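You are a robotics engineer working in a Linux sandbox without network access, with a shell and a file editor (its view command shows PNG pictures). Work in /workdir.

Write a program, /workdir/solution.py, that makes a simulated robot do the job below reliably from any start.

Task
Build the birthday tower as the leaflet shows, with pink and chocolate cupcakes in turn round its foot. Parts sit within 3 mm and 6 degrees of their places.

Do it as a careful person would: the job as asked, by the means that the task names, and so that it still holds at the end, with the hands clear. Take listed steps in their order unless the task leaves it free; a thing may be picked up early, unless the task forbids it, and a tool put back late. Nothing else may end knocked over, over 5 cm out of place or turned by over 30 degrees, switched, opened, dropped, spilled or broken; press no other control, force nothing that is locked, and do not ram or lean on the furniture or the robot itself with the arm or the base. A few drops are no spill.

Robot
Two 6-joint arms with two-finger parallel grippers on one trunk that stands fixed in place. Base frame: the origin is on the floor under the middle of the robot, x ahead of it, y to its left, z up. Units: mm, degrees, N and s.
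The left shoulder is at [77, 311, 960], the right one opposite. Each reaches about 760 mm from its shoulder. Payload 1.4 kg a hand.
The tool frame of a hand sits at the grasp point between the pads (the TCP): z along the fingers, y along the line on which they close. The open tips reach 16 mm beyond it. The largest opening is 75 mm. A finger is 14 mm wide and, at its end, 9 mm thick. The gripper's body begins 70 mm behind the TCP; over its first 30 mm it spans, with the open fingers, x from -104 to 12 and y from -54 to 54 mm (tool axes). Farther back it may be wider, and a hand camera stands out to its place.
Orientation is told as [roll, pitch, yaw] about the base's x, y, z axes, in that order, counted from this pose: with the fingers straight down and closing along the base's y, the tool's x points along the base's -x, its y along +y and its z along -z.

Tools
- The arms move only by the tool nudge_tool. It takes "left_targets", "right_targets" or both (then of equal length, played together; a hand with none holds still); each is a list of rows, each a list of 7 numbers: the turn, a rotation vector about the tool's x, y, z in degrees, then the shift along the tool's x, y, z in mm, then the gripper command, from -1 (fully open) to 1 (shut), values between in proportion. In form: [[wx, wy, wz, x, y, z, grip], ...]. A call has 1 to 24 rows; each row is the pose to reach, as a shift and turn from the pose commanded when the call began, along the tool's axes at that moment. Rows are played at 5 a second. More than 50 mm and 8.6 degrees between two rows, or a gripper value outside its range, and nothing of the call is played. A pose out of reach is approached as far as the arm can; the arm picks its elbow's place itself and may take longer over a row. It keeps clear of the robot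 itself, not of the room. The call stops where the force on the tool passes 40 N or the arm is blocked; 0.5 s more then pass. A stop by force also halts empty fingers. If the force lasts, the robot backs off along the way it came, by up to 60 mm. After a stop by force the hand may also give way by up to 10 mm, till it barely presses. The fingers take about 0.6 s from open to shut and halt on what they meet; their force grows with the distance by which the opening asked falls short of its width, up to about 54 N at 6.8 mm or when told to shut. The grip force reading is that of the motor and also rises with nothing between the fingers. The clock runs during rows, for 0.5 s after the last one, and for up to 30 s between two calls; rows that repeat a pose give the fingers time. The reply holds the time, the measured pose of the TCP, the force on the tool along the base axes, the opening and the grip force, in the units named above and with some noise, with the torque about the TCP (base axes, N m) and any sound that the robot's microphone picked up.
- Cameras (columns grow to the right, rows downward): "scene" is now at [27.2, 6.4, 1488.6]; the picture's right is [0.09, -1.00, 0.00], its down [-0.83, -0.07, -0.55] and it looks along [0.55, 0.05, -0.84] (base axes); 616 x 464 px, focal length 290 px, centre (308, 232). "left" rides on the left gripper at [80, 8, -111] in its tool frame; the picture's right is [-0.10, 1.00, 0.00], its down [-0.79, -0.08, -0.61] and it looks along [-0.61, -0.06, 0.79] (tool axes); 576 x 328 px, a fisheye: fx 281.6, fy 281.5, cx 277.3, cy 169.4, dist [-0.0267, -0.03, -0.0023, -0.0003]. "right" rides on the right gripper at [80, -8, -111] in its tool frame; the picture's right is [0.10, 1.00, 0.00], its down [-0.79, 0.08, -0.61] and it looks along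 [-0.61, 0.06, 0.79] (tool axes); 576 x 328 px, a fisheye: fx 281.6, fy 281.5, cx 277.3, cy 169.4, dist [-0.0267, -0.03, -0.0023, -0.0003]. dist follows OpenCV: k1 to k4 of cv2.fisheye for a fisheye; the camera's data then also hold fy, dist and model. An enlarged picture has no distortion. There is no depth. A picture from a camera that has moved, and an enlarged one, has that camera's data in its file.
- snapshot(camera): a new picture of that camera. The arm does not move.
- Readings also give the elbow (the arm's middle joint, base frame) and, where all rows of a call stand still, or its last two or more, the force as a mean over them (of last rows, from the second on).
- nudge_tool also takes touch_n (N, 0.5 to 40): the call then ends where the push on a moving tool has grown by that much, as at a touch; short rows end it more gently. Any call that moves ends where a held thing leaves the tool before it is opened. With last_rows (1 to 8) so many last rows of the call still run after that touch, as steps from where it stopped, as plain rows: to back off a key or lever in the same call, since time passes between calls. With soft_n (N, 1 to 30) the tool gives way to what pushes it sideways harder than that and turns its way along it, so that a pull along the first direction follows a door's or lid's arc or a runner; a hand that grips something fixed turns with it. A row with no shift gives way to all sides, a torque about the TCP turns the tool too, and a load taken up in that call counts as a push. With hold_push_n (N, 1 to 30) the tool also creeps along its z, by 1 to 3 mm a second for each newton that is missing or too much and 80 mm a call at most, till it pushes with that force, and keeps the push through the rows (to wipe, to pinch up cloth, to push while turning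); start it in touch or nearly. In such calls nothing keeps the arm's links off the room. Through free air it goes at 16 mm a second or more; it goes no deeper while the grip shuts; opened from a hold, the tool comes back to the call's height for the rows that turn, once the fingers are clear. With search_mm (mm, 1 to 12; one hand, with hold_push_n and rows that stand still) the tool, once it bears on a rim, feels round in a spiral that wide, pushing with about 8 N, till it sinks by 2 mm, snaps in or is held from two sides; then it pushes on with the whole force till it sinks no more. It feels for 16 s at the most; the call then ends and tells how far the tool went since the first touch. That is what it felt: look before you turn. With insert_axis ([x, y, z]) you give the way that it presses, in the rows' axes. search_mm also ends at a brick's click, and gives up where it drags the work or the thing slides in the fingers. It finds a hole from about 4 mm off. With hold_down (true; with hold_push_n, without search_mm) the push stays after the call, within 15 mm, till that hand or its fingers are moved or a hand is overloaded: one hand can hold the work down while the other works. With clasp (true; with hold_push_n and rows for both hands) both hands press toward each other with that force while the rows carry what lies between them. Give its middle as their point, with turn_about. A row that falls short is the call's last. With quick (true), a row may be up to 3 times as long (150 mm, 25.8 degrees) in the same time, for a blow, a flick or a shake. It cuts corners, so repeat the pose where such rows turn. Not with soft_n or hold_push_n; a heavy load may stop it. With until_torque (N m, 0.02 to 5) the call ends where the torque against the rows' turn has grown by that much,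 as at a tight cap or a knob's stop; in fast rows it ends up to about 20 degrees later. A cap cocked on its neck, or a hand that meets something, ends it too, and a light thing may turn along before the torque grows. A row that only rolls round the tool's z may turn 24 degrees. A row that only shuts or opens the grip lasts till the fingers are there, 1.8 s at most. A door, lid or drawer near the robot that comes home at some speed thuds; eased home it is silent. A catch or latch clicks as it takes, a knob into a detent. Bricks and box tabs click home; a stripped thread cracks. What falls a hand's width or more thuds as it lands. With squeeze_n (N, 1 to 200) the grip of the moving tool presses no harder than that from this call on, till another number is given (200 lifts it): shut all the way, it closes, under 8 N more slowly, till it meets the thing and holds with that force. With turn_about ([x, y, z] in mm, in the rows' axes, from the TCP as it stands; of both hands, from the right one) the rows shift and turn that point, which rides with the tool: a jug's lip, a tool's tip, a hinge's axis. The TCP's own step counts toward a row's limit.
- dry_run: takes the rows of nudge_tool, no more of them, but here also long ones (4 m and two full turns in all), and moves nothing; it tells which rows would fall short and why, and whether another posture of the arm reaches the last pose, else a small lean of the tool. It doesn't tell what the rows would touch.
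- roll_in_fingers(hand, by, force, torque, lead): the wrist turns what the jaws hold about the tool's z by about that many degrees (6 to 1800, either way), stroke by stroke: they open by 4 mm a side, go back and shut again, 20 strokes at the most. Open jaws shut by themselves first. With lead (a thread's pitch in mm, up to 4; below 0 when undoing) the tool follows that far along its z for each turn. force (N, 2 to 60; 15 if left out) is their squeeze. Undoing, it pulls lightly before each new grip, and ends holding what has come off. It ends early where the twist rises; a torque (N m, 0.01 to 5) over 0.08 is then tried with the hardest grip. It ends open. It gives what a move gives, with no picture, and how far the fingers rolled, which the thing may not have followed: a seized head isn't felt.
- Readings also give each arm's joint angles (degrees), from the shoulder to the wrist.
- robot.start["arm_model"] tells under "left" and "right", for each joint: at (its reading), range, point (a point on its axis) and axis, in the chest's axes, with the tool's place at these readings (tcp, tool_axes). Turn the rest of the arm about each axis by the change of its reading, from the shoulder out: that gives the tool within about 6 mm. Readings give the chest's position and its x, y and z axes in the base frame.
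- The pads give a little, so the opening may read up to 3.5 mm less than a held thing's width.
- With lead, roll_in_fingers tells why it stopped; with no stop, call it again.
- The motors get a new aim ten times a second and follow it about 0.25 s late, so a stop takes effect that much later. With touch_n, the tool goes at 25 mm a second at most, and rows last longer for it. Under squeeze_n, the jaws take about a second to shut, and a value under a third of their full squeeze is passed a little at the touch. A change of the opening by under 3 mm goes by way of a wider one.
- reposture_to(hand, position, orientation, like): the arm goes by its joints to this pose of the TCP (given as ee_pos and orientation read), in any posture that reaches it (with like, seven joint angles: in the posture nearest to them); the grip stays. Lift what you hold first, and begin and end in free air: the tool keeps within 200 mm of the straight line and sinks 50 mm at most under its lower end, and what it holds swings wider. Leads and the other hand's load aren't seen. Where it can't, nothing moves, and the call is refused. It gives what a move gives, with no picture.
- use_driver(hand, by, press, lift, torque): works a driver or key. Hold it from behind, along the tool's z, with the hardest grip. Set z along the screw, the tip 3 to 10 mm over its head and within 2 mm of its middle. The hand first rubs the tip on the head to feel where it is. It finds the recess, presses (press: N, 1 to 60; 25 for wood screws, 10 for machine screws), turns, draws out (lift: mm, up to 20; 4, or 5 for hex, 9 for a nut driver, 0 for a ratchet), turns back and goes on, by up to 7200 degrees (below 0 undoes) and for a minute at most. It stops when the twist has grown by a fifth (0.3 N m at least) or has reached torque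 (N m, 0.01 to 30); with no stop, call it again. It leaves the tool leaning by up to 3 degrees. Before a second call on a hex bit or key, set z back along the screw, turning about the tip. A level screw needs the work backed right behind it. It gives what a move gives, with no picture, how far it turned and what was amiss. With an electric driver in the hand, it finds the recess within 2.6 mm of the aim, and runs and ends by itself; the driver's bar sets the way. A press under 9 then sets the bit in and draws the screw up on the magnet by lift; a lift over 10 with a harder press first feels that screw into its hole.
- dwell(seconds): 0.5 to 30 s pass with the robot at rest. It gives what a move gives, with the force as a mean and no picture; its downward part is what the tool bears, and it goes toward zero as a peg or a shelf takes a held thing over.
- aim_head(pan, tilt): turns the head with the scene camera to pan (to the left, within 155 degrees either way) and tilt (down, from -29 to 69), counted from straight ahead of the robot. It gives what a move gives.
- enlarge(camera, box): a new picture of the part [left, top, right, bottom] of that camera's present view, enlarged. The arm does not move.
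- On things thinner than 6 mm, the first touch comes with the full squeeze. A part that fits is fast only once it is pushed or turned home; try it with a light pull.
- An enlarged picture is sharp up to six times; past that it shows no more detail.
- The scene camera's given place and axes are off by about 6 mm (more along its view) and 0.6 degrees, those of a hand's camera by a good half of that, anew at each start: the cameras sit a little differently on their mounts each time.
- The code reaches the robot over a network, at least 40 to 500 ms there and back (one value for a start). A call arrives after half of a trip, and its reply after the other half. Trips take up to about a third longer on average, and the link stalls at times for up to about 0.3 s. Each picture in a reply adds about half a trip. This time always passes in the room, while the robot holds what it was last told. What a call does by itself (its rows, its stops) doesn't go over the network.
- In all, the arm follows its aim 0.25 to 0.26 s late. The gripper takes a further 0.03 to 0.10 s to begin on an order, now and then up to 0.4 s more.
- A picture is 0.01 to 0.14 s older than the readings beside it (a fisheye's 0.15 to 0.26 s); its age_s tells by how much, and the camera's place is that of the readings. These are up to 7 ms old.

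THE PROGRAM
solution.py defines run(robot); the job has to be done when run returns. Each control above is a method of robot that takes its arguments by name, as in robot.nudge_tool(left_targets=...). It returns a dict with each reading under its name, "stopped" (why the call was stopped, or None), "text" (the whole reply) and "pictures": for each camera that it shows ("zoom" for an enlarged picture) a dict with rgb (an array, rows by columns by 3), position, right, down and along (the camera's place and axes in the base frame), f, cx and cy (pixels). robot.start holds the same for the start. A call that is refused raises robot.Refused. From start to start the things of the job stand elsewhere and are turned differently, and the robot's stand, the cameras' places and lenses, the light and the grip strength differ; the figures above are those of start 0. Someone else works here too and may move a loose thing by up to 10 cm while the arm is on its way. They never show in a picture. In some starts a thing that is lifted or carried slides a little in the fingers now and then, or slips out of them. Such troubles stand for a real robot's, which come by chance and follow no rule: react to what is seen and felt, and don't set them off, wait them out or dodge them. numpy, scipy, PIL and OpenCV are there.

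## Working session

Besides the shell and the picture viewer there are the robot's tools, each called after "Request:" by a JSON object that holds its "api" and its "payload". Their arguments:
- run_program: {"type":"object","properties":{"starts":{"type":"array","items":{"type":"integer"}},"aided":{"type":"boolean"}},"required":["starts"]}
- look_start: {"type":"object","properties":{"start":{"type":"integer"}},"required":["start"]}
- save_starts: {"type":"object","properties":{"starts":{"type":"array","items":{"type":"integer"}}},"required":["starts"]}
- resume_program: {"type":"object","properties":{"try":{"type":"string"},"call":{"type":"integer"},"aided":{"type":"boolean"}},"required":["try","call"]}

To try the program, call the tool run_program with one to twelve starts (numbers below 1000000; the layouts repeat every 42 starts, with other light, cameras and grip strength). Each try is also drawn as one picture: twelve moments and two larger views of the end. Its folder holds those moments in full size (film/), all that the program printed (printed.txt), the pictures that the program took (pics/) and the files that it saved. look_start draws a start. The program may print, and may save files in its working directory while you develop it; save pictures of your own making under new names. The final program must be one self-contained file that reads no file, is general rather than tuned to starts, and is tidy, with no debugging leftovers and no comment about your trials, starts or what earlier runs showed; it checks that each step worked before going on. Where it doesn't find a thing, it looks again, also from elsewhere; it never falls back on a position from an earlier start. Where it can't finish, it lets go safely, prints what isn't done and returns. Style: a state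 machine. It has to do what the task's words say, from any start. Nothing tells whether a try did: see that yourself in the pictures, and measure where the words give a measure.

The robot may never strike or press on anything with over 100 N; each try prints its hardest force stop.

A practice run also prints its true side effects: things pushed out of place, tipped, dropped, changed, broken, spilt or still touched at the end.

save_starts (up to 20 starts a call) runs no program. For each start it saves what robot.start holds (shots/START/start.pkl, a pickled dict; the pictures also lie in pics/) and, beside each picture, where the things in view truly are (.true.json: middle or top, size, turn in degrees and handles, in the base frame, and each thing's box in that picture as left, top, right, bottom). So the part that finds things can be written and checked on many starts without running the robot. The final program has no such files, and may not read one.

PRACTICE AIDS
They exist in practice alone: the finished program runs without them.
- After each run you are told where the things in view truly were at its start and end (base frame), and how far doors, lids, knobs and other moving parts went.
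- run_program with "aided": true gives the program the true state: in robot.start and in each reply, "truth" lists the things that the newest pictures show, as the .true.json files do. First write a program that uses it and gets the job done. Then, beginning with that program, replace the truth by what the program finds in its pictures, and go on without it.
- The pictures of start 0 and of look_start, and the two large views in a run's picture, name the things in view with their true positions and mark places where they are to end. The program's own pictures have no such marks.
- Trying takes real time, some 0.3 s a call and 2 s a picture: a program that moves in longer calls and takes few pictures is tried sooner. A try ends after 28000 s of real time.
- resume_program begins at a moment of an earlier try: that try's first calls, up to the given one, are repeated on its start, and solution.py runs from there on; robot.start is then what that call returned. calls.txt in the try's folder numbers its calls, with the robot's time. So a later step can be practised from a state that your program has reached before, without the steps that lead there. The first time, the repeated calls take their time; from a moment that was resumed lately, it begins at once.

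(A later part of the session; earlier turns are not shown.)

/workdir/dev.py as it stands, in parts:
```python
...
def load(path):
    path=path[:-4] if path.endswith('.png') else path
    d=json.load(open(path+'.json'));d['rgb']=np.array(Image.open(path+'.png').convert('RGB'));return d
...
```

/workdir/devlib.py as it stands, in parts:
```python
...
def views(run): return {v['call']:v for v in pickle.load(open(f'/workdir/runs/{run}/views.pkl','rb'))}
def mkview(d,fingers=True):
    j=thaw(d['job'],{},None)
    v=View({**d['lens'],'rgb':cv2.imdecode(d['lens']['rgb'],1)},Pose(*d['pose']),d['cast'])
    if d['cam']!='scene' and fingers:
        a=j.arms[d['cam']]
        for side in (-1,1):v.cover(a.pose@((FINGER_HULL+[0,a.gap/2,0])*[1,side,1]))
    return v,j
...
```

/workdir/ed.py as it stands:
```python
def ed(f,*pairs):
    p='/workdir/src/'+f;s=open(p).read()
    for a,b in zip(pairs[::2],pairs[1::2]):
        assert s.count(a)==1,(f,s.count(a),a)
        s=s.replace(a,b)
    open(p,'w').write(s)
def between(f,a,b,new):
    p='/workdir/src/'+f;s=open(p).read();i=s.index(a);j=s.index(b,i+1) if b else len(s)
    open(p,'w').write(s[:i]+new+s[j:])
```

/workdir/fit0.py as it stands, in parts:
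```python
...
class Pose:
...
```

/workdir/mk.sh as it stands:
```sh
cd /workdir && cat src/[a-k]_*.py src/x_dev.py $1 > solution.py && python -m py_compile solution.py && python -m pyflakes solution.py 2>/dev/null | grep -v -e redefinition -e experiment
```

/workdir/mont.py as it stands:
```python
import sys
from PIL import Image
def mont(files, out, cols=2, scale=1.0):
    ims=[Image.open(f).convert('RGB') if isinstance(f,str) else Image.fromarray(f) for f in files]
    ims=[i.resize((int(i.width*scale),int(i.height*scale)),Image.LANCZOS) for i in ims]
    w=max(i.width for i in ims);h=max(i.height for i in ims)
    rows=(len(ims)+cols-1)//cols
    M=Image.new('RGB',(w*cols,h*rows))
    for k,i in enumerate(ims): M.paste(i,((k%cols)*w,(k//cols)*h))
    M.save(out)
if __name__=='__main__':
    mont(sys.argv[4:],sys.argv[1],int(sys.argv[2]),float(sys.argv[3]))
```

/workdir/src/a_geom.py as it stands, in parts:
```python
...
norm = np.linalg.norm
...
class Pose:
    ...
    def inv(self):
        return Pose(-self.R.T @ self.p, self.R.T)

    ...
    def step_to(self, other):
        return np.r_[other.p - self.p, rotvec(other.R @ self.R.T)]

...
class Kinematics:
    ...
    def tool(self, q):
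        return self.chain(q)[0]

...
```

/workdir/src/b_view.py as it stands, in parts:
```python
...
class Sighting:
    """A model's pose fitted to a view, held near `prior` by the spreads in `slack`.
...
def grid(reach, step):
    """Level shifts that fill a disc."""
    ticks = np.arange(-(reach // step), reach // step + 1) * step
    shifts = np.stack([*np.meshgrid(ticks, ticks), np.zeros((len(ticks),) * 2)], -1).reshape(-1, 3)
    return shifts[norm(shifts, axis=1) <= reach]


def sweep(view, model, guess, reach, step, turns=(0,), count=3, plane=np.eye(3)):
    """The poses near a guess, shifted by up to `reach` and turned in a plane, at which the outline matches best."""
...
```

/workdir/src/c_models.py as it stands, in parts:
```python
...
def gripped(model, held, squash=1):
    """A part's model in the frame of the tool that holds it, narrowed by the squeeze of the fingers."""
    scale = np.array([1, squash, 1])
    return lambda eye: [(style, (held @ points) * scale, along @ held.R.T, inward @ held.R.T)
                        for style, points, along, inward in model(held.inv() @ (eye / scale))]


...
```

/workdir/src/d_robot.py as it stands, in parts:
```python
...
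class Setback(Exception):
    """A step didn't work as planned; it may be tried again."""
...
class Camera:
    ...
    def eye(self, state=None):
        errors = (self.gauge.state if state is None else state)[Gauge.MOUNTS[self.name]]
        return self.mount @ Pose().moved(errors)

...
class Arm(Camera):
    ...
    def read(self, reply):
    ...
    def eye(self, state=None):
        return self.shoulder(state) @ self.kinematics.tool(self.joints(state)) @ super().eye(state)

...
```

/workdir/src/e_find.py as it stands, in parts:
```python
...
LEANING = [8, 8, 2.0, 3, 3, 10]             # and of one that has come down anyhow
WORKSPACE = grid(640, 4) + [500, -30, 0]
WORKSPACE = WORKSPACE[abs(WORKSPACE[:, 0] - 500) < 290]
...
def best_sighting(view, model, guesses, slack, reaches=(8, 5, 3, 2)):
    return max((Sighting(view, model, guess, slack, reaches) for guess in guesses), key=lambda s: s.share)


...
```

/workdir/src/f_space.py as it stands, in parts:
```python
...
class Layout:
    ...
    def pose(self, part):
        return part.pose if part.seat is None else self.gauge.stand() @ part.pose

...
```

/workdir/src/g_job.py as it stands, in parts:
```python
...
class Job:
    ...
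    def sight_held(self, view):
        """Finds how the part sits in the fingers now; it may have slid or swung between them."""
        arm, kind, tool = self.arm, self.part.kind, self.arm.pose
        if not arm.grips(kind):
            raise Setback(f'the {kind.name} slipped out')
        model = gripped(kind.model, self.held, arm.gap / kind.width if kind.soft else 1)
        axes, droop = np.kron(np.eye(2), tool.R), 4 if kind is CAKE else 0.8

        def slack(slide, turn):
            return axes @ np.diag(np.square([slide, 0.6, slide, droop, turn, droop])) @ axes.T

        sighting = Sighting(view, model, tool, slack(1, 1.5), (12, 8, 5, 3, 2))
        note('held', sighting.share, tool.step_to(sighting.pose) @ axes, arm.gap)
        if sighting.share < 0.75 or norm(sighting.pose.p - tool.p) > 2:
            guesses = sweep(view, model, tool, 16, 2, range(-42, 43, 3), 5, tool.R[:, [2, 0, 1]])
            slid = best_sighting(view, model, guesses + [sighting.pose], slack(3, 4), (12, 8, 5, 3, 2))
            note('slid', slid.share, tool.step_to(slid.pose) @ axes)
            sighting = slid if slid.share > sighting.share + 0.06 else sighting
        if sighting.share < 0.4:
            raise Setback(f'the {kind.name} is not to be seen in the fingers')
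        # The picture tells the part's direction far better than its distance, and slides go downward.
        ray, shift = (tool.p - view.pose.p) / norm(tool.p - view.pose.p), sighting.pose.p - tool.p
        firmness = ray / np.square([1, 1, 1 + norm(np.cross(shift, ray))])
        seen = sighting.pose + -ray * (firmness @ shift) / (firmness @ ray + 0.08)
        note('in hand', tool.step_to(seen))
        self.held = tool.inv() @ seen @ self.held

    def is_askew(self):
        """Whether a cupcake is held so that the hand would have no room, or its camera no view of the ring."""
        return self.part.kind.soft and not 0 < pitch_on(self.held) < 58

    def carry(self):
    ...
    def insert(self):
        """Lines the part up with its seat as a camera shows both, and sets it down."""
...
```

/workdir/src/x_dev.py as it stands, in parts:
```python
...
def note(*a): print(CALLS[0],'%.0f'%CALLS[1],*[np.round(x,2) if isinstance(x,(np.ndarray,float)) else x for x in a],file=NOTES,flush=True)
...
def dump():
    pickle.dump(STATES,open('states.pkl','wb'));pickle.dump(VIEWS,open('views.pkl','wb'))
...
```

View /workdir/runs/051_start58/film.png

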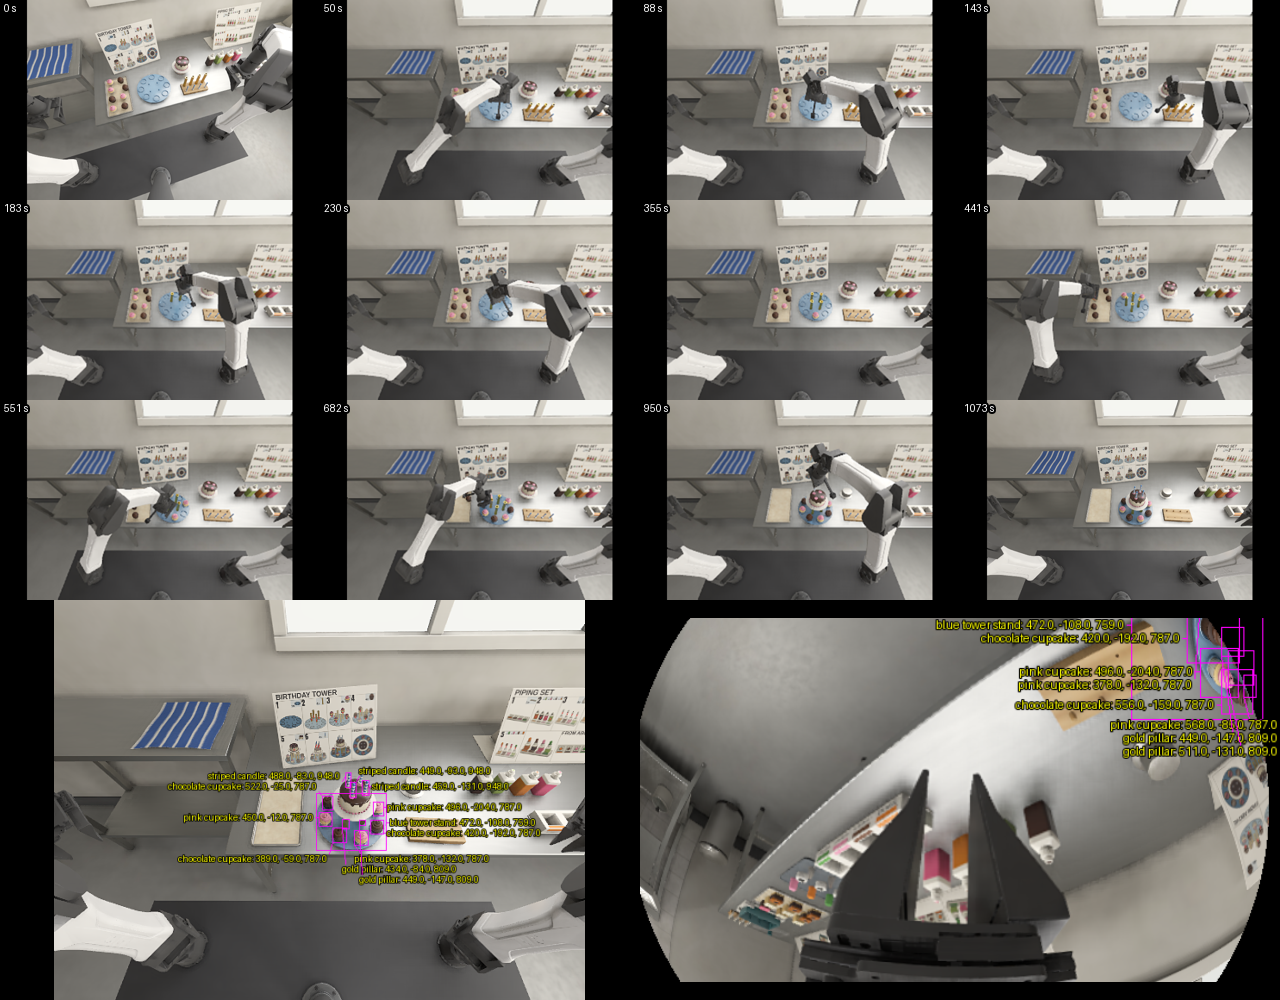

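```bash
cd /workdir; awk '$1>=441 && $1<=490' runs/051_start43/notes.txt | cut -c1-170; awk '$1>=444 && $1<=468' runs/051_start60/notes.txt | cut -c1-170; cat tmp/v1.py
```

```text
441 825 placed 0.87 [ 1.93  0.87  0.72 -0.19 -0.02  0.  ]
441 825 STATE choose
441 825 plan candle [ 312.44 -249.64  762.  ] 0 8.0 30.0
441 825 STATE fetch
444 830 part 0.99 [-1.04 -1.3   0.61  0.06  0.07  0.  ]
447 836   settle 2 [0.64 1.73 1.56] [ 0.8   0.11 -0.35] [-0.21 -0.05  0.02]
448 838 gap 6.6 [ 1.08  0.1  -0.02 -0.22 -0.14  0.02]
449 840 STATE carry
449 840 carry 8.0 0.02
450 844 STATE insert
451 844 held 0.67 [-0.65  0.05 -0.33 -0.06 -0.33  0.03] 6.6
451 844 slid 0.73 [-7.34  0.21  8.94 -0.17  8.3   0.09]
451 844 in hand [ 1.    0.36  0.28 -5.15  6.52  0.04]
451 844 cake 0.86 [ 1.09  0.78  1.2   0.12 -0.13  0.61]
451 844 seat [-4.86 -4.05 28.97] 8.13
454 849   settle 2 [-0.63  0.9  -0.78] [ 0.27 -0.62 -0.39] [-0.03 -0.17 -0.07]
455 852 insert [ 8.74  7.77 10.51] [-1.76  1.95 -0.08]
457 853 held 0.46 [-1.52  0.15 -0.64 -0.11 -1.11  0.06] 6.6
457 853 slid 0.69 [-5.84  0.46  8.32 -0.31 -1.66  0.19]
457 853 in hand [ 0.57  0.43 -0.36  1.34 -1.05  0.05]
457 853 cake 0.84 [ 0.91  0.55  0.95  0.09 -0.08 -0.05]
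457 853 seat [ 8.43  8.54 28.27] 4.26
459 857   settle 1 [ 0.06 -0.75 -0.95] [ 0.4  -0.57  0.49] [ 0.07  0.08 -0.56]
460 859 insert [ 9.85 10.24 15.3 ] [-2.48  2.47 -0.04]
462 860 held 0.53 [-1.23  0.12 -0.38 -0.1  -1.4   0.05] 6.6
462 860 slid 0.73 [-6.89  0.37  8.87 -0.23  3.05  0.12]
462 860 in hand [ 0.8   0.43  0.13 -1.76  2.5   0.06]
462 860 cake 0.82 [ 0.33  0.24  0.69  0.04 -0.05  0.05]
462 860 seat [ 7.6   9.18 26.44] 0.78
465 865   settle 2 [ 0.97  0.55 -0.14] [-0.11 -0.28  0.94] [ 0.18 -0.05 -0.48]
466 867 insert [11.36 11.88 15.19] [-2.71  2.98 -0.24]
468 869 held 0.46 [-1.39  0.16 -0.61 -0.1  -1.03  0.05] 6.6
468 869 slid 0.69 [-1.92  0.34  3.09 -0.21 -5.98  0.1 ]
468 869 in hand [ 0.07  0.27 -0.32  4.03 -4.43  0.12]
468 869 cake 0.78 [ 0.38  1.19  1.07  0.12 -0.13 -0.11]
468 869 seat [13.97 13.94 30.58] 10.05
471 874   settle 2 [-1.55  0.63 -2.  ] [ 0.1  -0.08 -0.05] [ 0.2  -0.26 -0.46]
472 876 insert [ 5.87  6.19 15.24] [-1.38  1.45 -0.23]
474 878 held 0.67 [-0.3   0.07  0.13 -0.01 -1.15 -0.  ] 6.6
474 878 slid 0.7 [-3.15  0.18  4.14 -0.11  1.71  0.05]
474 878 in hand [ 0.01  0.08  0.16  0.75 -0.87  0.02]
474 878 cake 0.83 [ 0.32  1.36  1.05  0.11 -0.14 -0.11]
474 878 seat [ 7.68  7.85 28.79] 3.29
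476 881   settle 1 [-2.26 -1.83 -2.4 ] [-0.37 -0.44 -0.62] [ 0.18  0.02 -0.05]
477 884 insert [-0.5   1.4  -0.84] [0.25 0.01 0.11]
478 884 grip (0.7666666666666667, -0.1424475449775855) (0.9, -0.22641165607171843)
478 884 STATE release
482 888 placed 0.9 [-0.48  2.42  0.46 -0.13 -0.2   0.  ]
482 888 STATE choose
482 888 plan candle [ 304.47 -297.02  762.  ] 2 8.0 30.0
482 888 STATE fetch
485 895 part 0.93 [-0.43 -1.3   0.4   0.    0.03  3.94]
487 899   settle 1 [ 0.76 -0.73 -0.06] [-0.02 -0.18 -0.21] [-0.16 -0.1  -0.04]
488 901 gap 6.6 [-0.08  1.05 -0.39  0.17 -0.05  0.14]
489 903 STATE carry
489 903 carry 8.0 0.13
490 907 STATE insert
444 951 placed 0.93 [ 2.33  1.22  0.78  0.03 -0.22 -0.  ]
444 951 STATE choose
444 951 plan candle [ 352.03 -346.65  762.  ] 0 8.0 30.0
444 951 STATE fetch
447 958 part 0.89 [-2.73  0.35 -0.34  0.02  0.    7.1 ]
451 965   settle 3 [-0.96 -0.69 -0.94] [ 0.91 -0.95  0.5 ] [-0.   -0.73  0.19]
452 968 gap 6.4 [ 0.93 -1.09  0.58 -0.01 -0.74  0.16]
453 970 STATE carry
453 970 carry 8.0 0.0
454 975 STATE insert
455 975 held 0.74 [-0.31 -0.15 -0.05  0.12 -0.29 -0.06] 6.4
455 975 slid 0.86 [-8.76  0.13 12.5  -0.03 10.1   0.01]
455 975 in hand [ 1.24  0.32 -0.63 -6.47  7.76 -0.01]
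455 975 cake 0.9 [ 1.61  1.58  0.94  0.14  0.06 -0.1 ]
455 975 seat [-7.64 -3.13 28.09] 9.66
461 986   settle 5 [ 0.37 -1.16 -0.98] [0.25 0.11 0.42] [ 0.21 -0.18  0.52]
462 988 insert [ 8.93 12.1  10.69] [-2.45  1.97 -0.35]
464 990 held 0.34 [-1.75  0.   -0.8   0.01 -1.01 -0.01] 6.4
464 990 slid 0.68 [-1.57  0.27  1.9  -0.18 -7.92  0.07]
464 990 in hand [ 0.05  0.25  0.15  5.27 -5.91 -0.  ]
464 990 cake 0.86 [ 0.59 -0.09  0.92  0.12  0.05 -0.09]
464 990 seat [13.4  17.18 30.8 ] 10.88
import sys;sys.path.insert(0,'/workdir')
from devlib import *
run=sys.argv[1];V=views(run);ims=[]
for c in map(int,sys.argv[2:]):
    v,j=mkview(V[c]);a=j.arms.get(V[c]['cam'],j.arm)
    im=v.lens['rgb'].copy()
    st=j.gauge.stand()
    o=Outline(v,stand_model,st)
    for p in o.pixels:cv2.circle(im,tuple(int(x) for x in p*16),14,(255,255,0),-1,cv2.LINE_AA,4)
    if j.held:
        k=j.part.kind;o=Outline(v,gripped(k.model,j.held,a.gap/k.width if k.soft else 1),a.pose)
        for p in o.pixels:cv2.circle(im,tuple(int(x) for x in p*16),18,(0,255,0),-1,cv2.LINE_AA,4)
    cv2.putText(im,str(c),(5,20),0,0.7,(255,255,0),2);ims.append(im)
    print(c,im.shape,a.joints())
h=max(i.shape[0] for i in ims);w=max(i.shape[1] for i in ims);n=3
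ims=[np.pad(i,((0,h-i.shape[0]),(0,w-i.shape[1]),(0,0))) for i in ims];ims+=[ims[0]*0]*(-len(ims)%n)
cv2.imwrite('/workdir/tmp/o.png',np.vstack([np.hstack(ims[i:i+n]) for i in range(0,len(ims),n)])[...,::-1])
```

```bash
cd /workdir; export OMP_NUM_THREADS=1; python tmp/v1.py 051_start43 451 457 462 474 478 491
```

```text
451 (576, 576, 3) [40.18 30.73 65.67 54.3  89.23  1.09]
457 (576, 576, 3) [40.35 22.28 82.56 35.15 89.46  1.21]
462 (576, 576, 3) [40.49 23.32 81.1  36.47 89.46  1.16]
474 (576, 576, 3) [40.69 26.56 74.03 44.42 89.88  0.37]
478 (576, 576, 3) [40.98 27.76 77.58 43.12 90.31  0.5 ]
491 (576, 576, 3) [32.92 30.94 65.49 54.22 85.9  -5.9 ]
```

View /workdir/tmp/o.png

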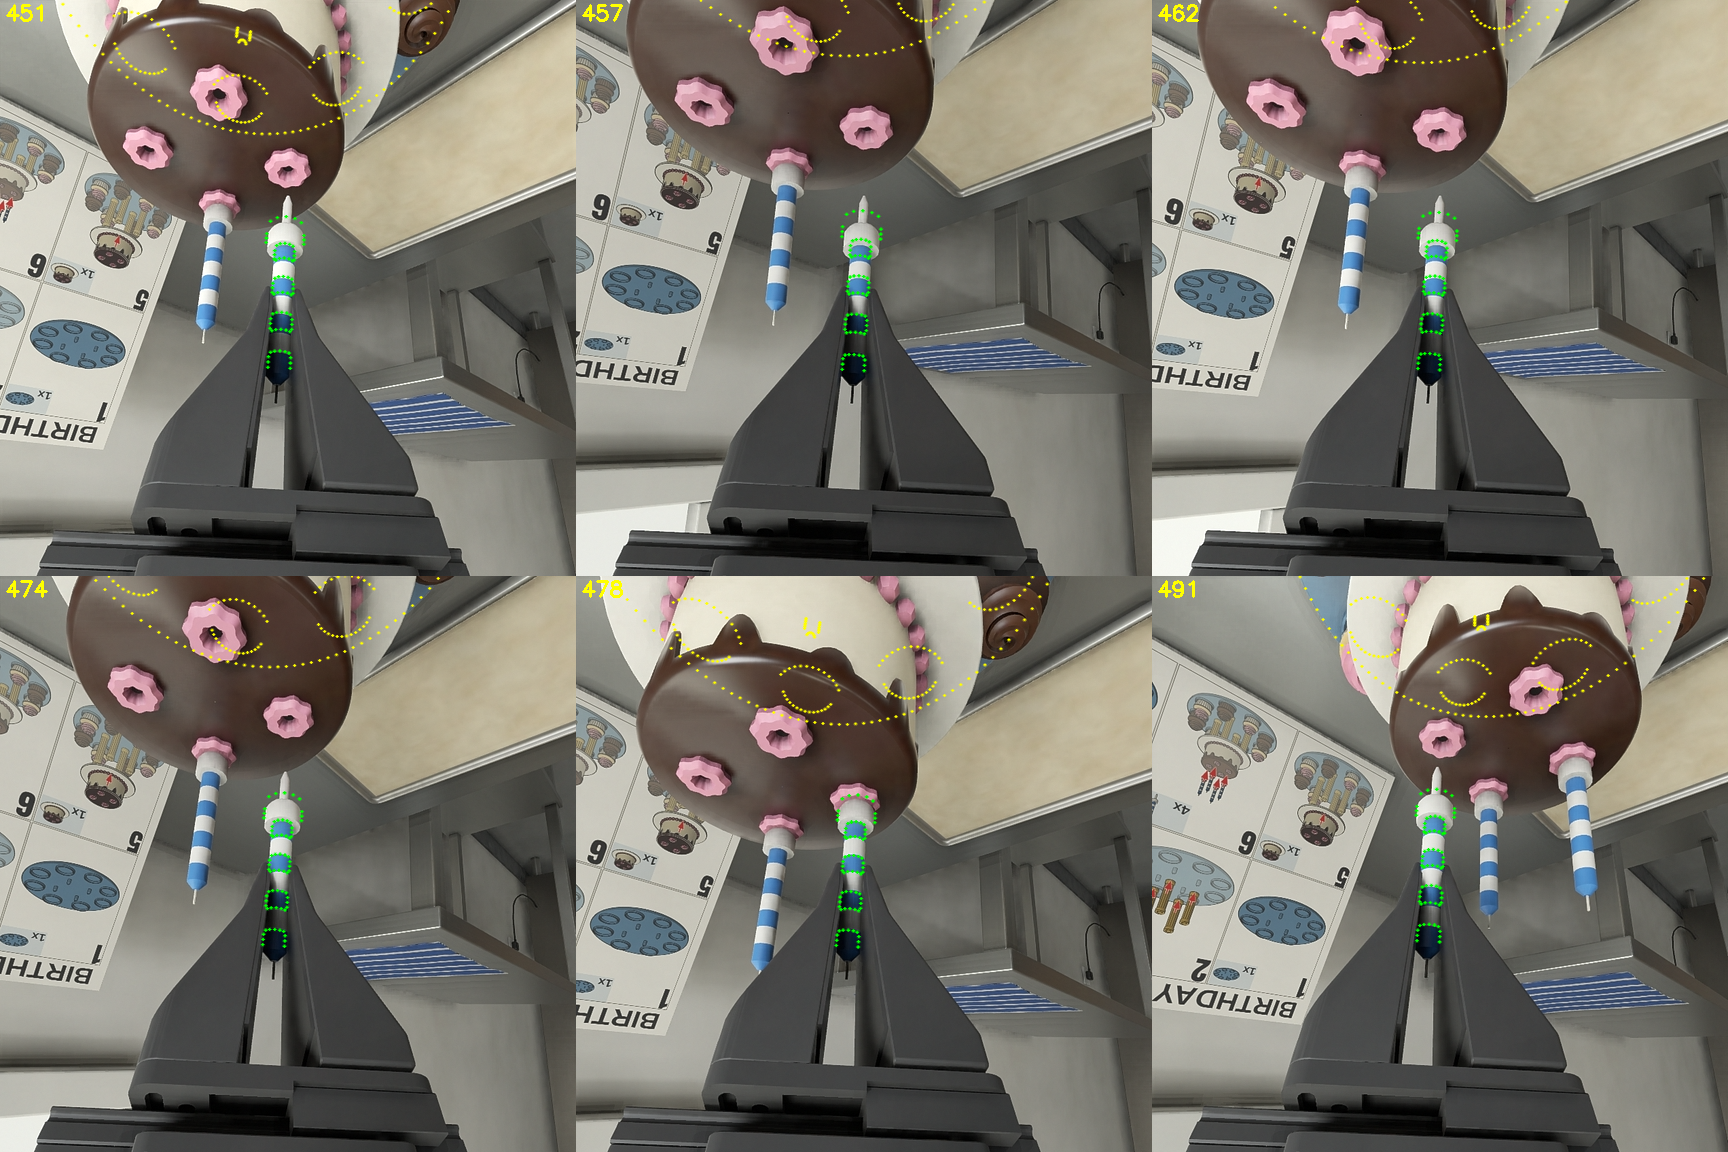

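```bash
cd /workdir; export OMP_NUM_THREADS=1; cat > tmp/held.py <<'E'
import sys;sys.path.insert(0,'/workdir')
from devlib import *
import re
cases=[]
for run in sorted(glob.glob('/workdir/runs/0[345]*_*')):
    if int(run.split('/')[-1][:3])<36 or not os.path.exists(run+'/views.pkl'):continue
    L=open(run+'/notes.txt').read().split('\n');V=None
    for i,l in enumerate(L):
        w=l.split()
        if len(w)>2 and w[2]=='held':
            V=V or views(run.split('/')[-1]);c=int(w[0])
            if c not in V: continue
            nxt=[x for x in L[i+1:i+14]]
            slid='slid' in nxt[0]
            ins=next((x.split('insert')[1] for x in nxt if ' insert [' in x),'')
            inh=next((x.split('in hand')[1] for x in nxt if ' in hand' in x),'')
            if slid: cases.append((run.split('/')[-1],c,V[c],inh,ins))
pickle.dump(cases,open('/workdir/tmp/heldcases.pkl','wb'));print(len(cases))
E
python tmp/held.py; cat > tmp/held2.py <<'E'
import sys;sys.path.insert(0,'/workdir')
from devlib import *
for run,c,d,inh,ins in pickle.load(open('/workdir/tmp/heldcases.pkl','rb')):
    view,j=mkview(d);arm,kind=j.arm,j.part.kind;tool=arm.pose
    if kind.name.split()[-1] not in sys.argv[1:]:continue
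    model = gripped(kind.model, j.held, arm.gap / kind.width if kind.soft else 1)
    axes, droop = np.kron(np.eye(2), tool.R), 0.8
    def slack(slide, turn): return axes @ np.diag(np.square([slide, 0.6, slide, droop, turn, droop])) @ axes.T
    s = Sighting(view, model, tool, slack(1, 1.5), (12, 8, 5, 3, 2))
    guesses = sweep(view, model, tool, 16, 2, range(-42, 43, 3), 5, tool.R[:, [2, 0, 1]])
    slid = best_sighting(view, model, guesses + [s.pose], slack(3, 4), (12, 8, 5, 3, 2))
    ray, shift = (tool.p - view.pose.p) / norm(tool.p - view.pose.p), slid.pose.p - tool.p
    firmness = ray / np.square([1, 1, 1 + norm(np.cross(shift, ray))])
    seen = slid.pose + -ray * (firmness @ shift) / (firmness @ ray + 0.08)
    re=best_sighting(view,model,[seen,Pose(seen.p,tool.R)],slack(0.6,6),(12,8,5,3,2))
    f=lambda s:'%.2f[%5.1f %5.1f %5.1f]'%(s.share,*(tool.step_to(s.pose)@axes)[[0,2,4]])
    print(run[:3],run[9:],c,kind.name[:4],f(s),f(slid),'*' if slid.share>s.share+0.06 else ' ',f(re),'*' if re.share>s.share+0.06 else ' ',ins.split(']')[0])
E
python tmp/held2.py candle pillar
```

```text
77
043 42 82 pill 0.45[  0.7   0.8   0.0] 0.66[ 10.2  10.4 -20.5] * 0.62[  9.1  12.4 -19.8] * 
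044 42 106 pill 0.94[ -1.9  -1.1  -0.1] 1.00[ -6.8   5.2   4.5] * 0.94[ -1.8  -1.3  -0.2]    [ 4.32  2.38 15.51
044 42 145 pill 0.33[  1.0   1.0  -0.8] 0.56[  7.4   7.1 -16.1] * 0.63[  5.4   9.3 -17.0] *  [14.04 11.27 10.25
044 42 152 pill 0.48[  0.1  -0.1   0.3] 0.67[  9.8  12.8  33.6] * 0.69[  7.1  18.0  37.1] *  [4.88 4.95 2.44
044 42 164 pill 0.58[  0.0  -0.5   1.7] 0.98[ -0.5   1.8  15.2] * 0.98[  0.4   0.6  14.1] *  [-0.5  -1.01  1.09
044 42 186 pill 0.74[ -0.8   0.8  -2.7] 0.97[-10.4   8.5   7.5] * 0.90[ -2.3  -1.7  -0.1] *  [7.35 4.92 1.77
044 44 460 cand 0.74[ -0.6  -0.4  -0.0] 0.82[ -6.4   8.5   6.6] * 0.76[ -1.1   0.4   0.6]    [ 3.5   3.73 15.37
044 44 465 cand 0.71[ -1.3  -0.2  -1.9] 0.76[ -1.2   0.8  -5.0]   0.76[ -0.4  -0.3  -6.0]    [ 4.35  4.06 16.96
044 45 69 pill 0.72[ -2.0  -0.9  -2.8] 1.00[ -5.8  -0.3   1.9] * 1.00[ -2.7  -3.8  -1.0] *  [12.49  7.33 16.58
044 45 92 pill 1.00[ -1.8  -1.5   0.3] 1.00[ -3.8   0.6   2.1]   1.00[ -1.5  -1.9   0.0]    [1.04 0.62 0.65
044 46 611 cand 0.58[ -1.2  -0.8  -0.5] 0.73[ -5.3  -0.0  14.4] * 0.67[ -4.0  -2.0  13.2] *  [ 7.01  5.49 14.84
044 46 618 cand 0.63[ -0.5   0.2  -0.0] 0.65[ -0.9   0.9   0.2]   0.63[ -0.4   0.0   0.2]    [ 7.54  5.63 15.71
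044 46 623 cand 0.63[ -0.3   0.3   0.1] 0.74[ -1.4   2.3   0.7] * 0.63[ -0.2   0.3  -0.2]    [ 5.44  3.93 15.37
044 46 630 cand 0.61[ -0.5   0.2  -0.0] 0.72[ -1.8   2.7   0.1] * 0.59[ -0.3   0.3  -1.4]    [ 7.54  5.96 15.66
044 46 636 cand 0.61[ -0.5  -0.0  -0.1] 0.67[ -1.1   0.7   0.7] * 0.63[ -0.6  -0.1   0.7]    [ 6.24  5.65 15.94
044 47 417 cand 0.70[ -0.4  -0.2  -0.3] 0.72[ -7.5  10.5   8.3]   0.70[ -1.0   0.7   0.4]    [ 0.18 -0.42  0.18
044 47 437 cand 0.72[ -0.0  -0.0   0.1] 0.72[ -5.2   8.2   6.2]   0.72[ -0.5   0.8   0.7]    [ 0.46  0.18 -0.22
044 47 458 cand 0.74[ -0.3  -0.1   0.0] 0.74[ -9.7  13.9  11.8]   0.74[ -1.1   1.1   1.1]    [-0.09  0.38 -0.62
044 48 411 cand 0.71[  0.2   0.1   0.2] 0.72[ -3.3   5.9   4.5]   0.71[ -0.2   0.8   0.8]    [ 0.66  0.84 -0.71
044 49 424 cand 0.72[  0.1  -0.1   0.2] 0.74[ -3.1   4.8   5.4]   0.74[ -0.3   0.5   0.9]    [ 0.84 -0.13 -0.53
044 49 445 cand 0.72[ -0.5  -0.5   0.3] 0.76[ -1.9   1.6   2.3]   0.76[ -0.6  -0.3   0.5]    [ 0.41 -0.05 -0.15
044 51 562 cand 0.68[ -0.9  -0.5  -0.2] 0.67[ -0.2  -1.6  -1.1]   0.67[ -0.6  -0.8  -0.5]    [0.24 0.59 0.09
044 55 447 cand 0.71[ -0.3  -0.1  -0.2] 0.73[ -5.2   7.2   5.1]   0.71[ -0.7   0.5   0.2]    [-0.01  0.15 -0.23
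044 55 466 cand 0.73[ -1.7  -1.3   0.1] 0.76[ -3.8   1.3   2.9]   0.76[ -1.5  -1.8   0.3]    [0.74 0.16 0.45
044 55 491 cand 0.69[ -1.4  -1.0   0.1] 0.71[ -7.2   6.9   7.9]   0.69[ -1.6  -0.9   0.7]    [ 0.1  -0.21  0.53
051 43 434 cand 0.67[ -0.8  -0.5  -0.1] 0.68[ -6.0   7.0   6.1]   0.67[ -1.1  -0.1   0.5]    [ 0.82 -0.06 -0.58
051 43 451 cand 0.67[ -0.6  -0.3  -0.3] 0.73[ -7.3   8.9   8.3] * 0.69[ -1.1   0.2   0.4]    [ 8.74  7.77 10.51
051 43 457 cand 0.46[ -1.5  -0.6  -1.1] 0.69[ -5.8   8.3  -1.7] * 0.69[ -0.5   0.7  -7.6] *  [ 9.85 10.24 15.3 
051 43 462 cand 0.53[ -1.2  -0.4  -1.4] 0.73[ -6.9   8.9   3.0] * 0.69[ -0.7   0.5  -4.8] *  [11.36 11.88 15.19
051 43 468 cand 0.46[ -1.4  -0.6  -1.0] 0.69[ -1.9   3.1  -6.0] * 0.66[  0.1   0.4  -8.2] *  [ 5.87  6.19 15.24
051 43 474 cand 0.67[ -0.3   0.1  -1.1] 0.70[ -3.2   4.1   1.7]   0.67[ -0.3   0.3  -1.6]    [-0.5   1.4  -0.84
051 43 491 cand 0.68[ -0.5  -0.4   0.2] 0.69[ -9.8  13.8  12.8]   0.72[ -1.4   0.9   1.6]    [-0.04  0.05 -0.32
051 50 468 cand 0.72[  0.4   0.2   0.3] 0.72[ -1.8   3.9   3.2]   0.72[  0.1   0.7   0.8]    [ 1.19 -0.23 -0.31
051 50 487 cand 0.68[ -0.5  -0.3   0.0] 0.72[ -3.6   4.3   4.3]   0.71[ -0.7  -0.0   0.5]    [ 0.54  0.33 -0.04
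051 50 503 cand 0.73[ -0.5  -0.2   0.0] 0.76[  0.7  -2.2  -1.3]   0.76[ -0.3  -0.6  -0.1]    [ 0.09 -0.48 -1.02
051 53 73 pill 1.00[ -1.8  -1.1   0.3] 1.00[ -5.5   3.3   4.1]   1.00[ -1.5  -1.4   0.2]    [-1.24  0.16  2.1 
051 53 421 cand 0.68[ -0.4  -0.2  -0.1] 0.68[ -0.4  -0.2  -0.1]   0.68[ -0.3  -0.3  -0.2]    [ 0.87 -0.03  0.61
051 53 438 cand 0.67[ -2.2  -1.6  -0.0] 0.68[ -5.8   3.1   5.6]   0.68[ -2.2  -2.0   0.6]    [-0.15 -0.25  0.75
051 53 456 cand 0.82[ -2.0  -1.3  -0.6] 0.83[ -9.6   8.5   9.1]   0.82[ -2.2  -1.5   0.5]    [-0.11  0.04  1.37
051 53 477 cand 0.74[ -2.1  -1.5   0.1] 0.76[ -9.7   9.1  11.5]   0.74[ -2.4  -1.4   1.0]    [-1.11 -1.13  0.77
051 54 420 cand 0.74[ -0.7  -0.5   0.1] 0.74[ -0.8  -0.5   0.2]   0.75[ -0.6  -0.7   0.1]    [ 0.87  0.55 -0.04
051 56 420 cand 0.73[ -0.4  -0.1  -0.2] 0.77[ -6.7  11.4  17.5]   0.75[ -0.9   0.9   0.0]    [ 0.74 -0.73 -0.03
051 56 439 cand 0.71[ -1.4  -0.6  -0.7] 0.74[ -4.1   3.3   3.0]   0.74[ -1.4  -0.8  -0.9]    [-0.58  0.2   0.2 
051 56 473 cand 0.70[ -0.5  -0.2  -0.2] 0.72[-10.1  14.5  16.1]   0.74[ -1.3   1.0   0.9]    [-0.06  0.64 -0.29
051 57 102 pill 0.73[ -0.6   0.7  -2.4] 1.00[ -9.2   7.6   6.9] * 0.98[ -2.2  -1.8   0.2] *  [ 4.46  2.72 17.66
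051 57 452 cand 0.80[ -3.2  -2.1  -0.1] 0.80[ -3.4  -2.2   0.5]   0.80[ -2.4  -3.6  -0.4]    [ 6.21  5.71 12.7 
051 58 453 cand 0.69[ -0.3  -0.2  -0.0] 0.69[ -5.6   7.2   5.6]   0.69[ -0.7   0.4   0.5]    [ 0.32  0.43 -0.32
051 58 470 cand 0.71[ -0.5  -0.3  -0.1] 0.72[ -5.2   6.6   5.3]   0.71[ -0.9   0.2   0.4]    [ 0.68 -0.35 -1.09
051 58 488 cand 0.73[ -0.8  -0.3  -0.5] 0.73[ -9.7  12.9  10.5]   0.73[ -1.5   0.7   0.3]    [0.91 0.1  0.42
051 60 430 cand 0.71[ -1.0  -0.6  -0.1] 0.77[ -7.8   9.5   8.2]   0.74[ -1.4   0.0   0.6]    [0.53 1.22 0.03
051 60 455 cand 0.74[ -0.3  -0.0  -0.3] 0.86[ -8.8  12.5  10.1] * 0.76[ -1.0   1.0   0.5]    [ 8.93 12.1  10.69
051 60 464 cand 0.34[ -1.8  -0.8  -1.0] 0.68[ -1.6   1.9  -7.9] * 0.65[ -0.2   0.1  -9.7] *  [-1.2   0.06 -0.4 
051 60 488 cand 0.71[ -0.6  -0.3  -0.4] 0.72[ -9.2  12.6   9.1]   0.71[ -1.3   0.7   0.3]    [-1.14  0.73  0.44
```

```bash
cd /workdir; export OMP_NUM_THREADS=1; python tmp/held2.py cupcake; grep -n "sight_held" src/*.py
```

```text
043 48 168 pink 0.74[ -0.7   0.3   0.7] 0.91[ -4.7   9.5   4.7] * 0.72[ -0.7   1.6   2.6]    [-0.13  0.53 -0.35
043 9 257 pink 0.88[ -1.1  -1.7   3.1] 0.93[  1.3  -8.0  -0.9]   0.91[ -1.0  -2.1   3.0]    [ 3.77 -2.    3.52
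043 9 263 pink 0.65[ -1.0   0.2   1.0] 0.91[  1.0  -2.1  11.3] * 0.77[  0.1  -0.5  11.8] *  [ 3.57 -2.49  3.98
043 9 268 pink 0.48[  0.1  -0.3  -0.8] 0.70[  2.4  -4.8  11.2] * 0.54[ -0.7  -1.1  10.9] *  [ 2.21 -1.45  5.8 
043 9 274 pink 0.45[ -2.0  -0.7   2.4] 0.73[  2.6  -7.2   6.3] * 0.51[ -1.7  -1.3   8.4] * 
043 9 318 pink 0.12[  0.8   0.7   0.4] 0.41[  4.1  -6.3  19.9] * 0.30[ -0.3  -1.0  21.8] * 
044 43 175 pink 0.71[  0.8   1.3  -0.7] 0.84[ -1.8   7.1   0.9] * 0.74[  1.5   2.8   3.4]    [0.29 1.   0.39
044 43 420 choc 0.86[  1.2   2.1  -0.5] 0.86[ -0.6   6.7   1.4]   0.82[  0.9   3.1  -0.2]    [ 1.8  -0.35  0.27
044 45 310 pink 0.72[ -0.8  -0.7   0.4] 0.92[ -3.3   5.3   5.1] * 0.80[ -0.8  -0.0   2.2] *  [-0.54  0.57 -1.26
044 46 263 pink 0.68[ -0.2   0.3  -0.1] 0.93[ -4.4   9.0   3.6] * 0.72[  0.3   2.2   5.0]    [-0.43  0.44 -0.28
044 46 396 choc 0.86[ -2.1  -0.7   0.1] 0.89[ -3.3   1.5   1.1]   0.86[ -1.6  -1.7  -0.2]    [-0.41 -0.22  1.73
044 48 167 pink 0.73[ -0.8   0.3   0.6] 0.93[ -4.9   9.1   4.8] * 0.71[ -1.0   1.3   1.9]    [-0.37  0.66 -0.04
044 49 373 choc 0.71[ -0.8  -0.7  -0.5] 0.91[ -3.4   5.5  -1.4] * 0.88[ -1.1  -0.3  -4.9] *  [ 0.9  -0.08 -0.25
044 51 163 pink 0.74[ -0.7  -0.1   0.5] 0.92[ -3.5   6.3   3.6] * 0.89[ -0.9   0.6   1.1] *  [-0.26  0.42 -1.21
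044 51 242 pink 0.64[ -0.7   1.0   1.7] 0.75[ -3.3   8.0   6.6] * 0.69[  1.1   2.0   8.2]    [-0.01 -0.15 -0.62
044 55 352 choc 0.93[ -1.4  -1.5   0.9] 0.93[ -1.5  -1.4   1.8]   0.93[ -1.2  -2.1   1.1]    [ 0.45 -0.72  0.53
051 43 185 pink 0.72[  0.1   1.1   0.4] 0.85[ -4.8  13.8   6.1] * 0.70[  1.2   3.8   6.9]    [-0.57  0.34 -1.11
051 50 412 choc 0.67[ -0.5   0.9  -0.7] 0.89[ -3.6   8.2   2.7] * 0.64[  1.2   2.8   6.0]    [-0.6  -0.26 -0.36
051 56 342 choc 1.00[ -1.5  -2.5   1.8] 1.00[ -0.5  -4.6   1.1]   1.00[ -1.1  -3.4   1.6]    [-0.34  1.03  0.14
051 56 370 choc 0.65[ -1.8   0.4   0.4] 0.93[ -4.7   6.0   7.3] * 0.75[ -1.1   0.2   6.4] *  [ 0.13 -0.25  0.16
051 57 186 pink 0.74[ -0.8  -0.2   0.7] 0.91[ -3.2   5.0   3.1] * 0.79[ -0.9   0.3   1.5]    [-1.24  0.66 -1.06
051 57 361 choc 0.90[ -2.2  -0.1   0.4] 0.89[ -3.8   2.7   1.6]   0.90[ -1.8  -1.0   0.3]    [-0.29  0.07  1.19
051 58 402 choc 0.62[ -0.9  -0.9  -0.0] 0.91[ -6.1  11.4   6.1] * 0.58[ -0.0   1.6   6.4]    [-0.24 -0.03 -0.16
051 59 403 choc 0.67[ -0.7   0.5   0.7] 0.82[ -1.9   3.5   2.5] * 0.70[ -0.5   0.6   1.6]    [ 0.78 -0.5  -0.25
src/g_job.py:468:    def sight_held(self, view):
src/g_job.py:567:                self.sight_held(view)
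```

```bash
cd /workdir; python - <<'E'
from ed import *
between('g_job.py',"        model = gripped(kind.model, self.held, arm.gap / kind.width if kind.soft else 1)\n        axes, droop","    def is_askew",
'''        model = gripped(kind.model, self.held, arm.gap / kind.width if kind.soft else 1)
        axes, ray = np.kron(np.eye(2), tool.R), (tool.p - view.pose.p) / norm(tool.p - view.pose.p)

        def fit(guesses, slide, turn):
            slack = axes @ np.diag(np.square([slide, 0.6, slide, 0.8, turn, 0.8])) @ axes.T
            return best_sighting(view, model, guesses, slack, CLOSE_FIT)

        def ranged(pose):
            """The picture tells the part's direction far better than its distance, and slides go downward."""
            firmness = ray / np.square([1, 1, 1 + norm(np.cross(pose.p - tool.p, ray))])
            return pose + -ray * (firmness @ (pose.p - tool.p)) / (firmness @ ray + 0.08)

        sighting = fit([tool], 1, 1.5)
        note('held', sighting.share, tool.step_to(sighting.pose) @ axes, arm.gap)
        if sighting.share < 0.75 or norm(sighting.pose.p - tool.p) > 2:
            guesses = sweep(view, model, tool, 16, 2, range(-42, 43, 3), 5, tool.R[:, [2, 0, 1]])
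            slid = fit(guesses + [sighting.pose], 3, 4)
            note('slid', slid.share, tool.step_to(slid.pose) @ axes)
            if slid.share > sighting.share + 0.06:
                sighting = fit([ranged(slid.pose), Pose(ranged(slid.pose).p, tool.R)], 0.6, 6)
        if sighting.share < 0.4:
            raise Setback(f'the {kind.name} is not to be seen in the fingers')
        note('in hand', tool.step_to(ranged(sighting.pose)))
        self.held = tool.inv() @ ranged(sighting.pose) @ self.held

''')
s=open('src/g_job.py').read();print(s.count('(12, 8, 5, 3, 2)'));open('src/g_job.py','w').write(s.replace('(12, 8, 5, 3, 2)','CLOSE_FIT'))
ed('e_find.py',"WORKSPACE = grid(640","CLOSE_FIT = (12, 8, 5, 3, 2)                # pixels within which edges are sought, pass by pass, from close by\nWORKSPACE = grid(640")
E
grep -n "12, 8, 5" src/*.py; sh mk.sh; awk '$1>=86 && $1<=116' runs/051_start50/notes.txt | cut -c1-170; sed -n 88,100p runs/051_start50/calls.txt
```

```text
4
src/e_find.py:5:CLOSE_FIT = (12, 8, 5, 3, 2)                # pixels within which edges are sought, pass by pass, from close by
src/g_job.py:450:        sighting = best_sighting(view, cake_model, sweep(view, cake_model, part.pose, 12, 2), [4, 4, 3, 0.3, 0.3, 0.5], (12, 8, 5, 3))
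86 194 STATE carry
86 194 carry 8.0 0.7
87 199 STATE insert
88 199 held 0.98 [-0.64 -0.26 -0.39  0.42  0.21 -0.28] 19.1
88 199 in hand [ 0.24 -0.19  0.76 -0.55 -0.02  0.02]
88 199 stand right 0.84 [ 0.83  0.31  0.18  0.34 -0.1   0.31]
88 199 seat [ 1.5  -1.   30.78] 0.34
99 214 SETBACK the right hand does not come to rest in its place
99 214 STATE recover
101 218 STATE survey
109 224 survey stand 0.95 [-0.46 -0.19 -0.09 -0.08  0.06 -0.  ]
109 224 seated pillar 0.73 [ 1.67  1.38  0.12  0.34 -0.43  0.  ]
109 224 survey pillar 2 (0.87, [496.0, -340.0, 762.0]) (0.85, [499.0, -388.0, 762.0])
109 224 survey cake 1 (0.85, [645.0, -349.0, 785.0])
109 224 survey candle 4 (0.81, [438.0, -248.0, 762.0]) (0.77, [442.0, -296.0, 762.0]) (0.76, [445.0, -344.0, 762.0]) (0.73, [449.0, -392.0, 762.0])
109 224 survey pink cupcake 4 (0.8, [689.0, 276.0, 744.0]) (0.76, [528.0, 169.0, 744.0]) (0.71, [449.0, 246.0, 744.0]) (0.71, [602.0, 249.0, 744.0])
109 224 survey chocolate cupcake 4 (0.98, [526.0, 247.0, 744.0]) (0.97, [437.0, 174.0, 744.0]) (0.97, [605.0, 172.0, 744.0]) (0.97, [681.0, 174.0, 744.0])
109 224 STATE carry
109 224 carry 8.0 1.01
111 248 STATE insert
112 248 held 0.93 [-0.14  0.11  0.2  -0.17  0.1   0.11] 19.0
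112 248 in hand [-0.05  0.09 -0.01  0.1   0.2  -0.01]
112 248 stand right 0.73 [ 0.39  0.48 -0.08  0.29 -0.09  0.16]
112 248 seat [-1.28 -0.29 29.87] 0.42
115 253   settle 2 [1.98 2.39 2.67] [-0.19  0.03 -0.36] [-0.23  0.26 -0.61]
116 255 insert [ 1.05 -0.69  0.71] [0.11 0.21 0.26]
88 199.3 s enlarge
89 201.2 s nudge_tool
90 202.4 s nudge_tool
91 203.7 s nudge_tool
92 205.0 s nudge_tool
93 206.5 s nudge_tool
94 207.8 s nudge_tool
95 209.2 s nudge_tool
96 210.4 s nudge_tool
97 211.7 s nudge_tool
98 212.9 s nudge_tool
99 214.2 s nudge_tool
100 215.8 s dwell
```

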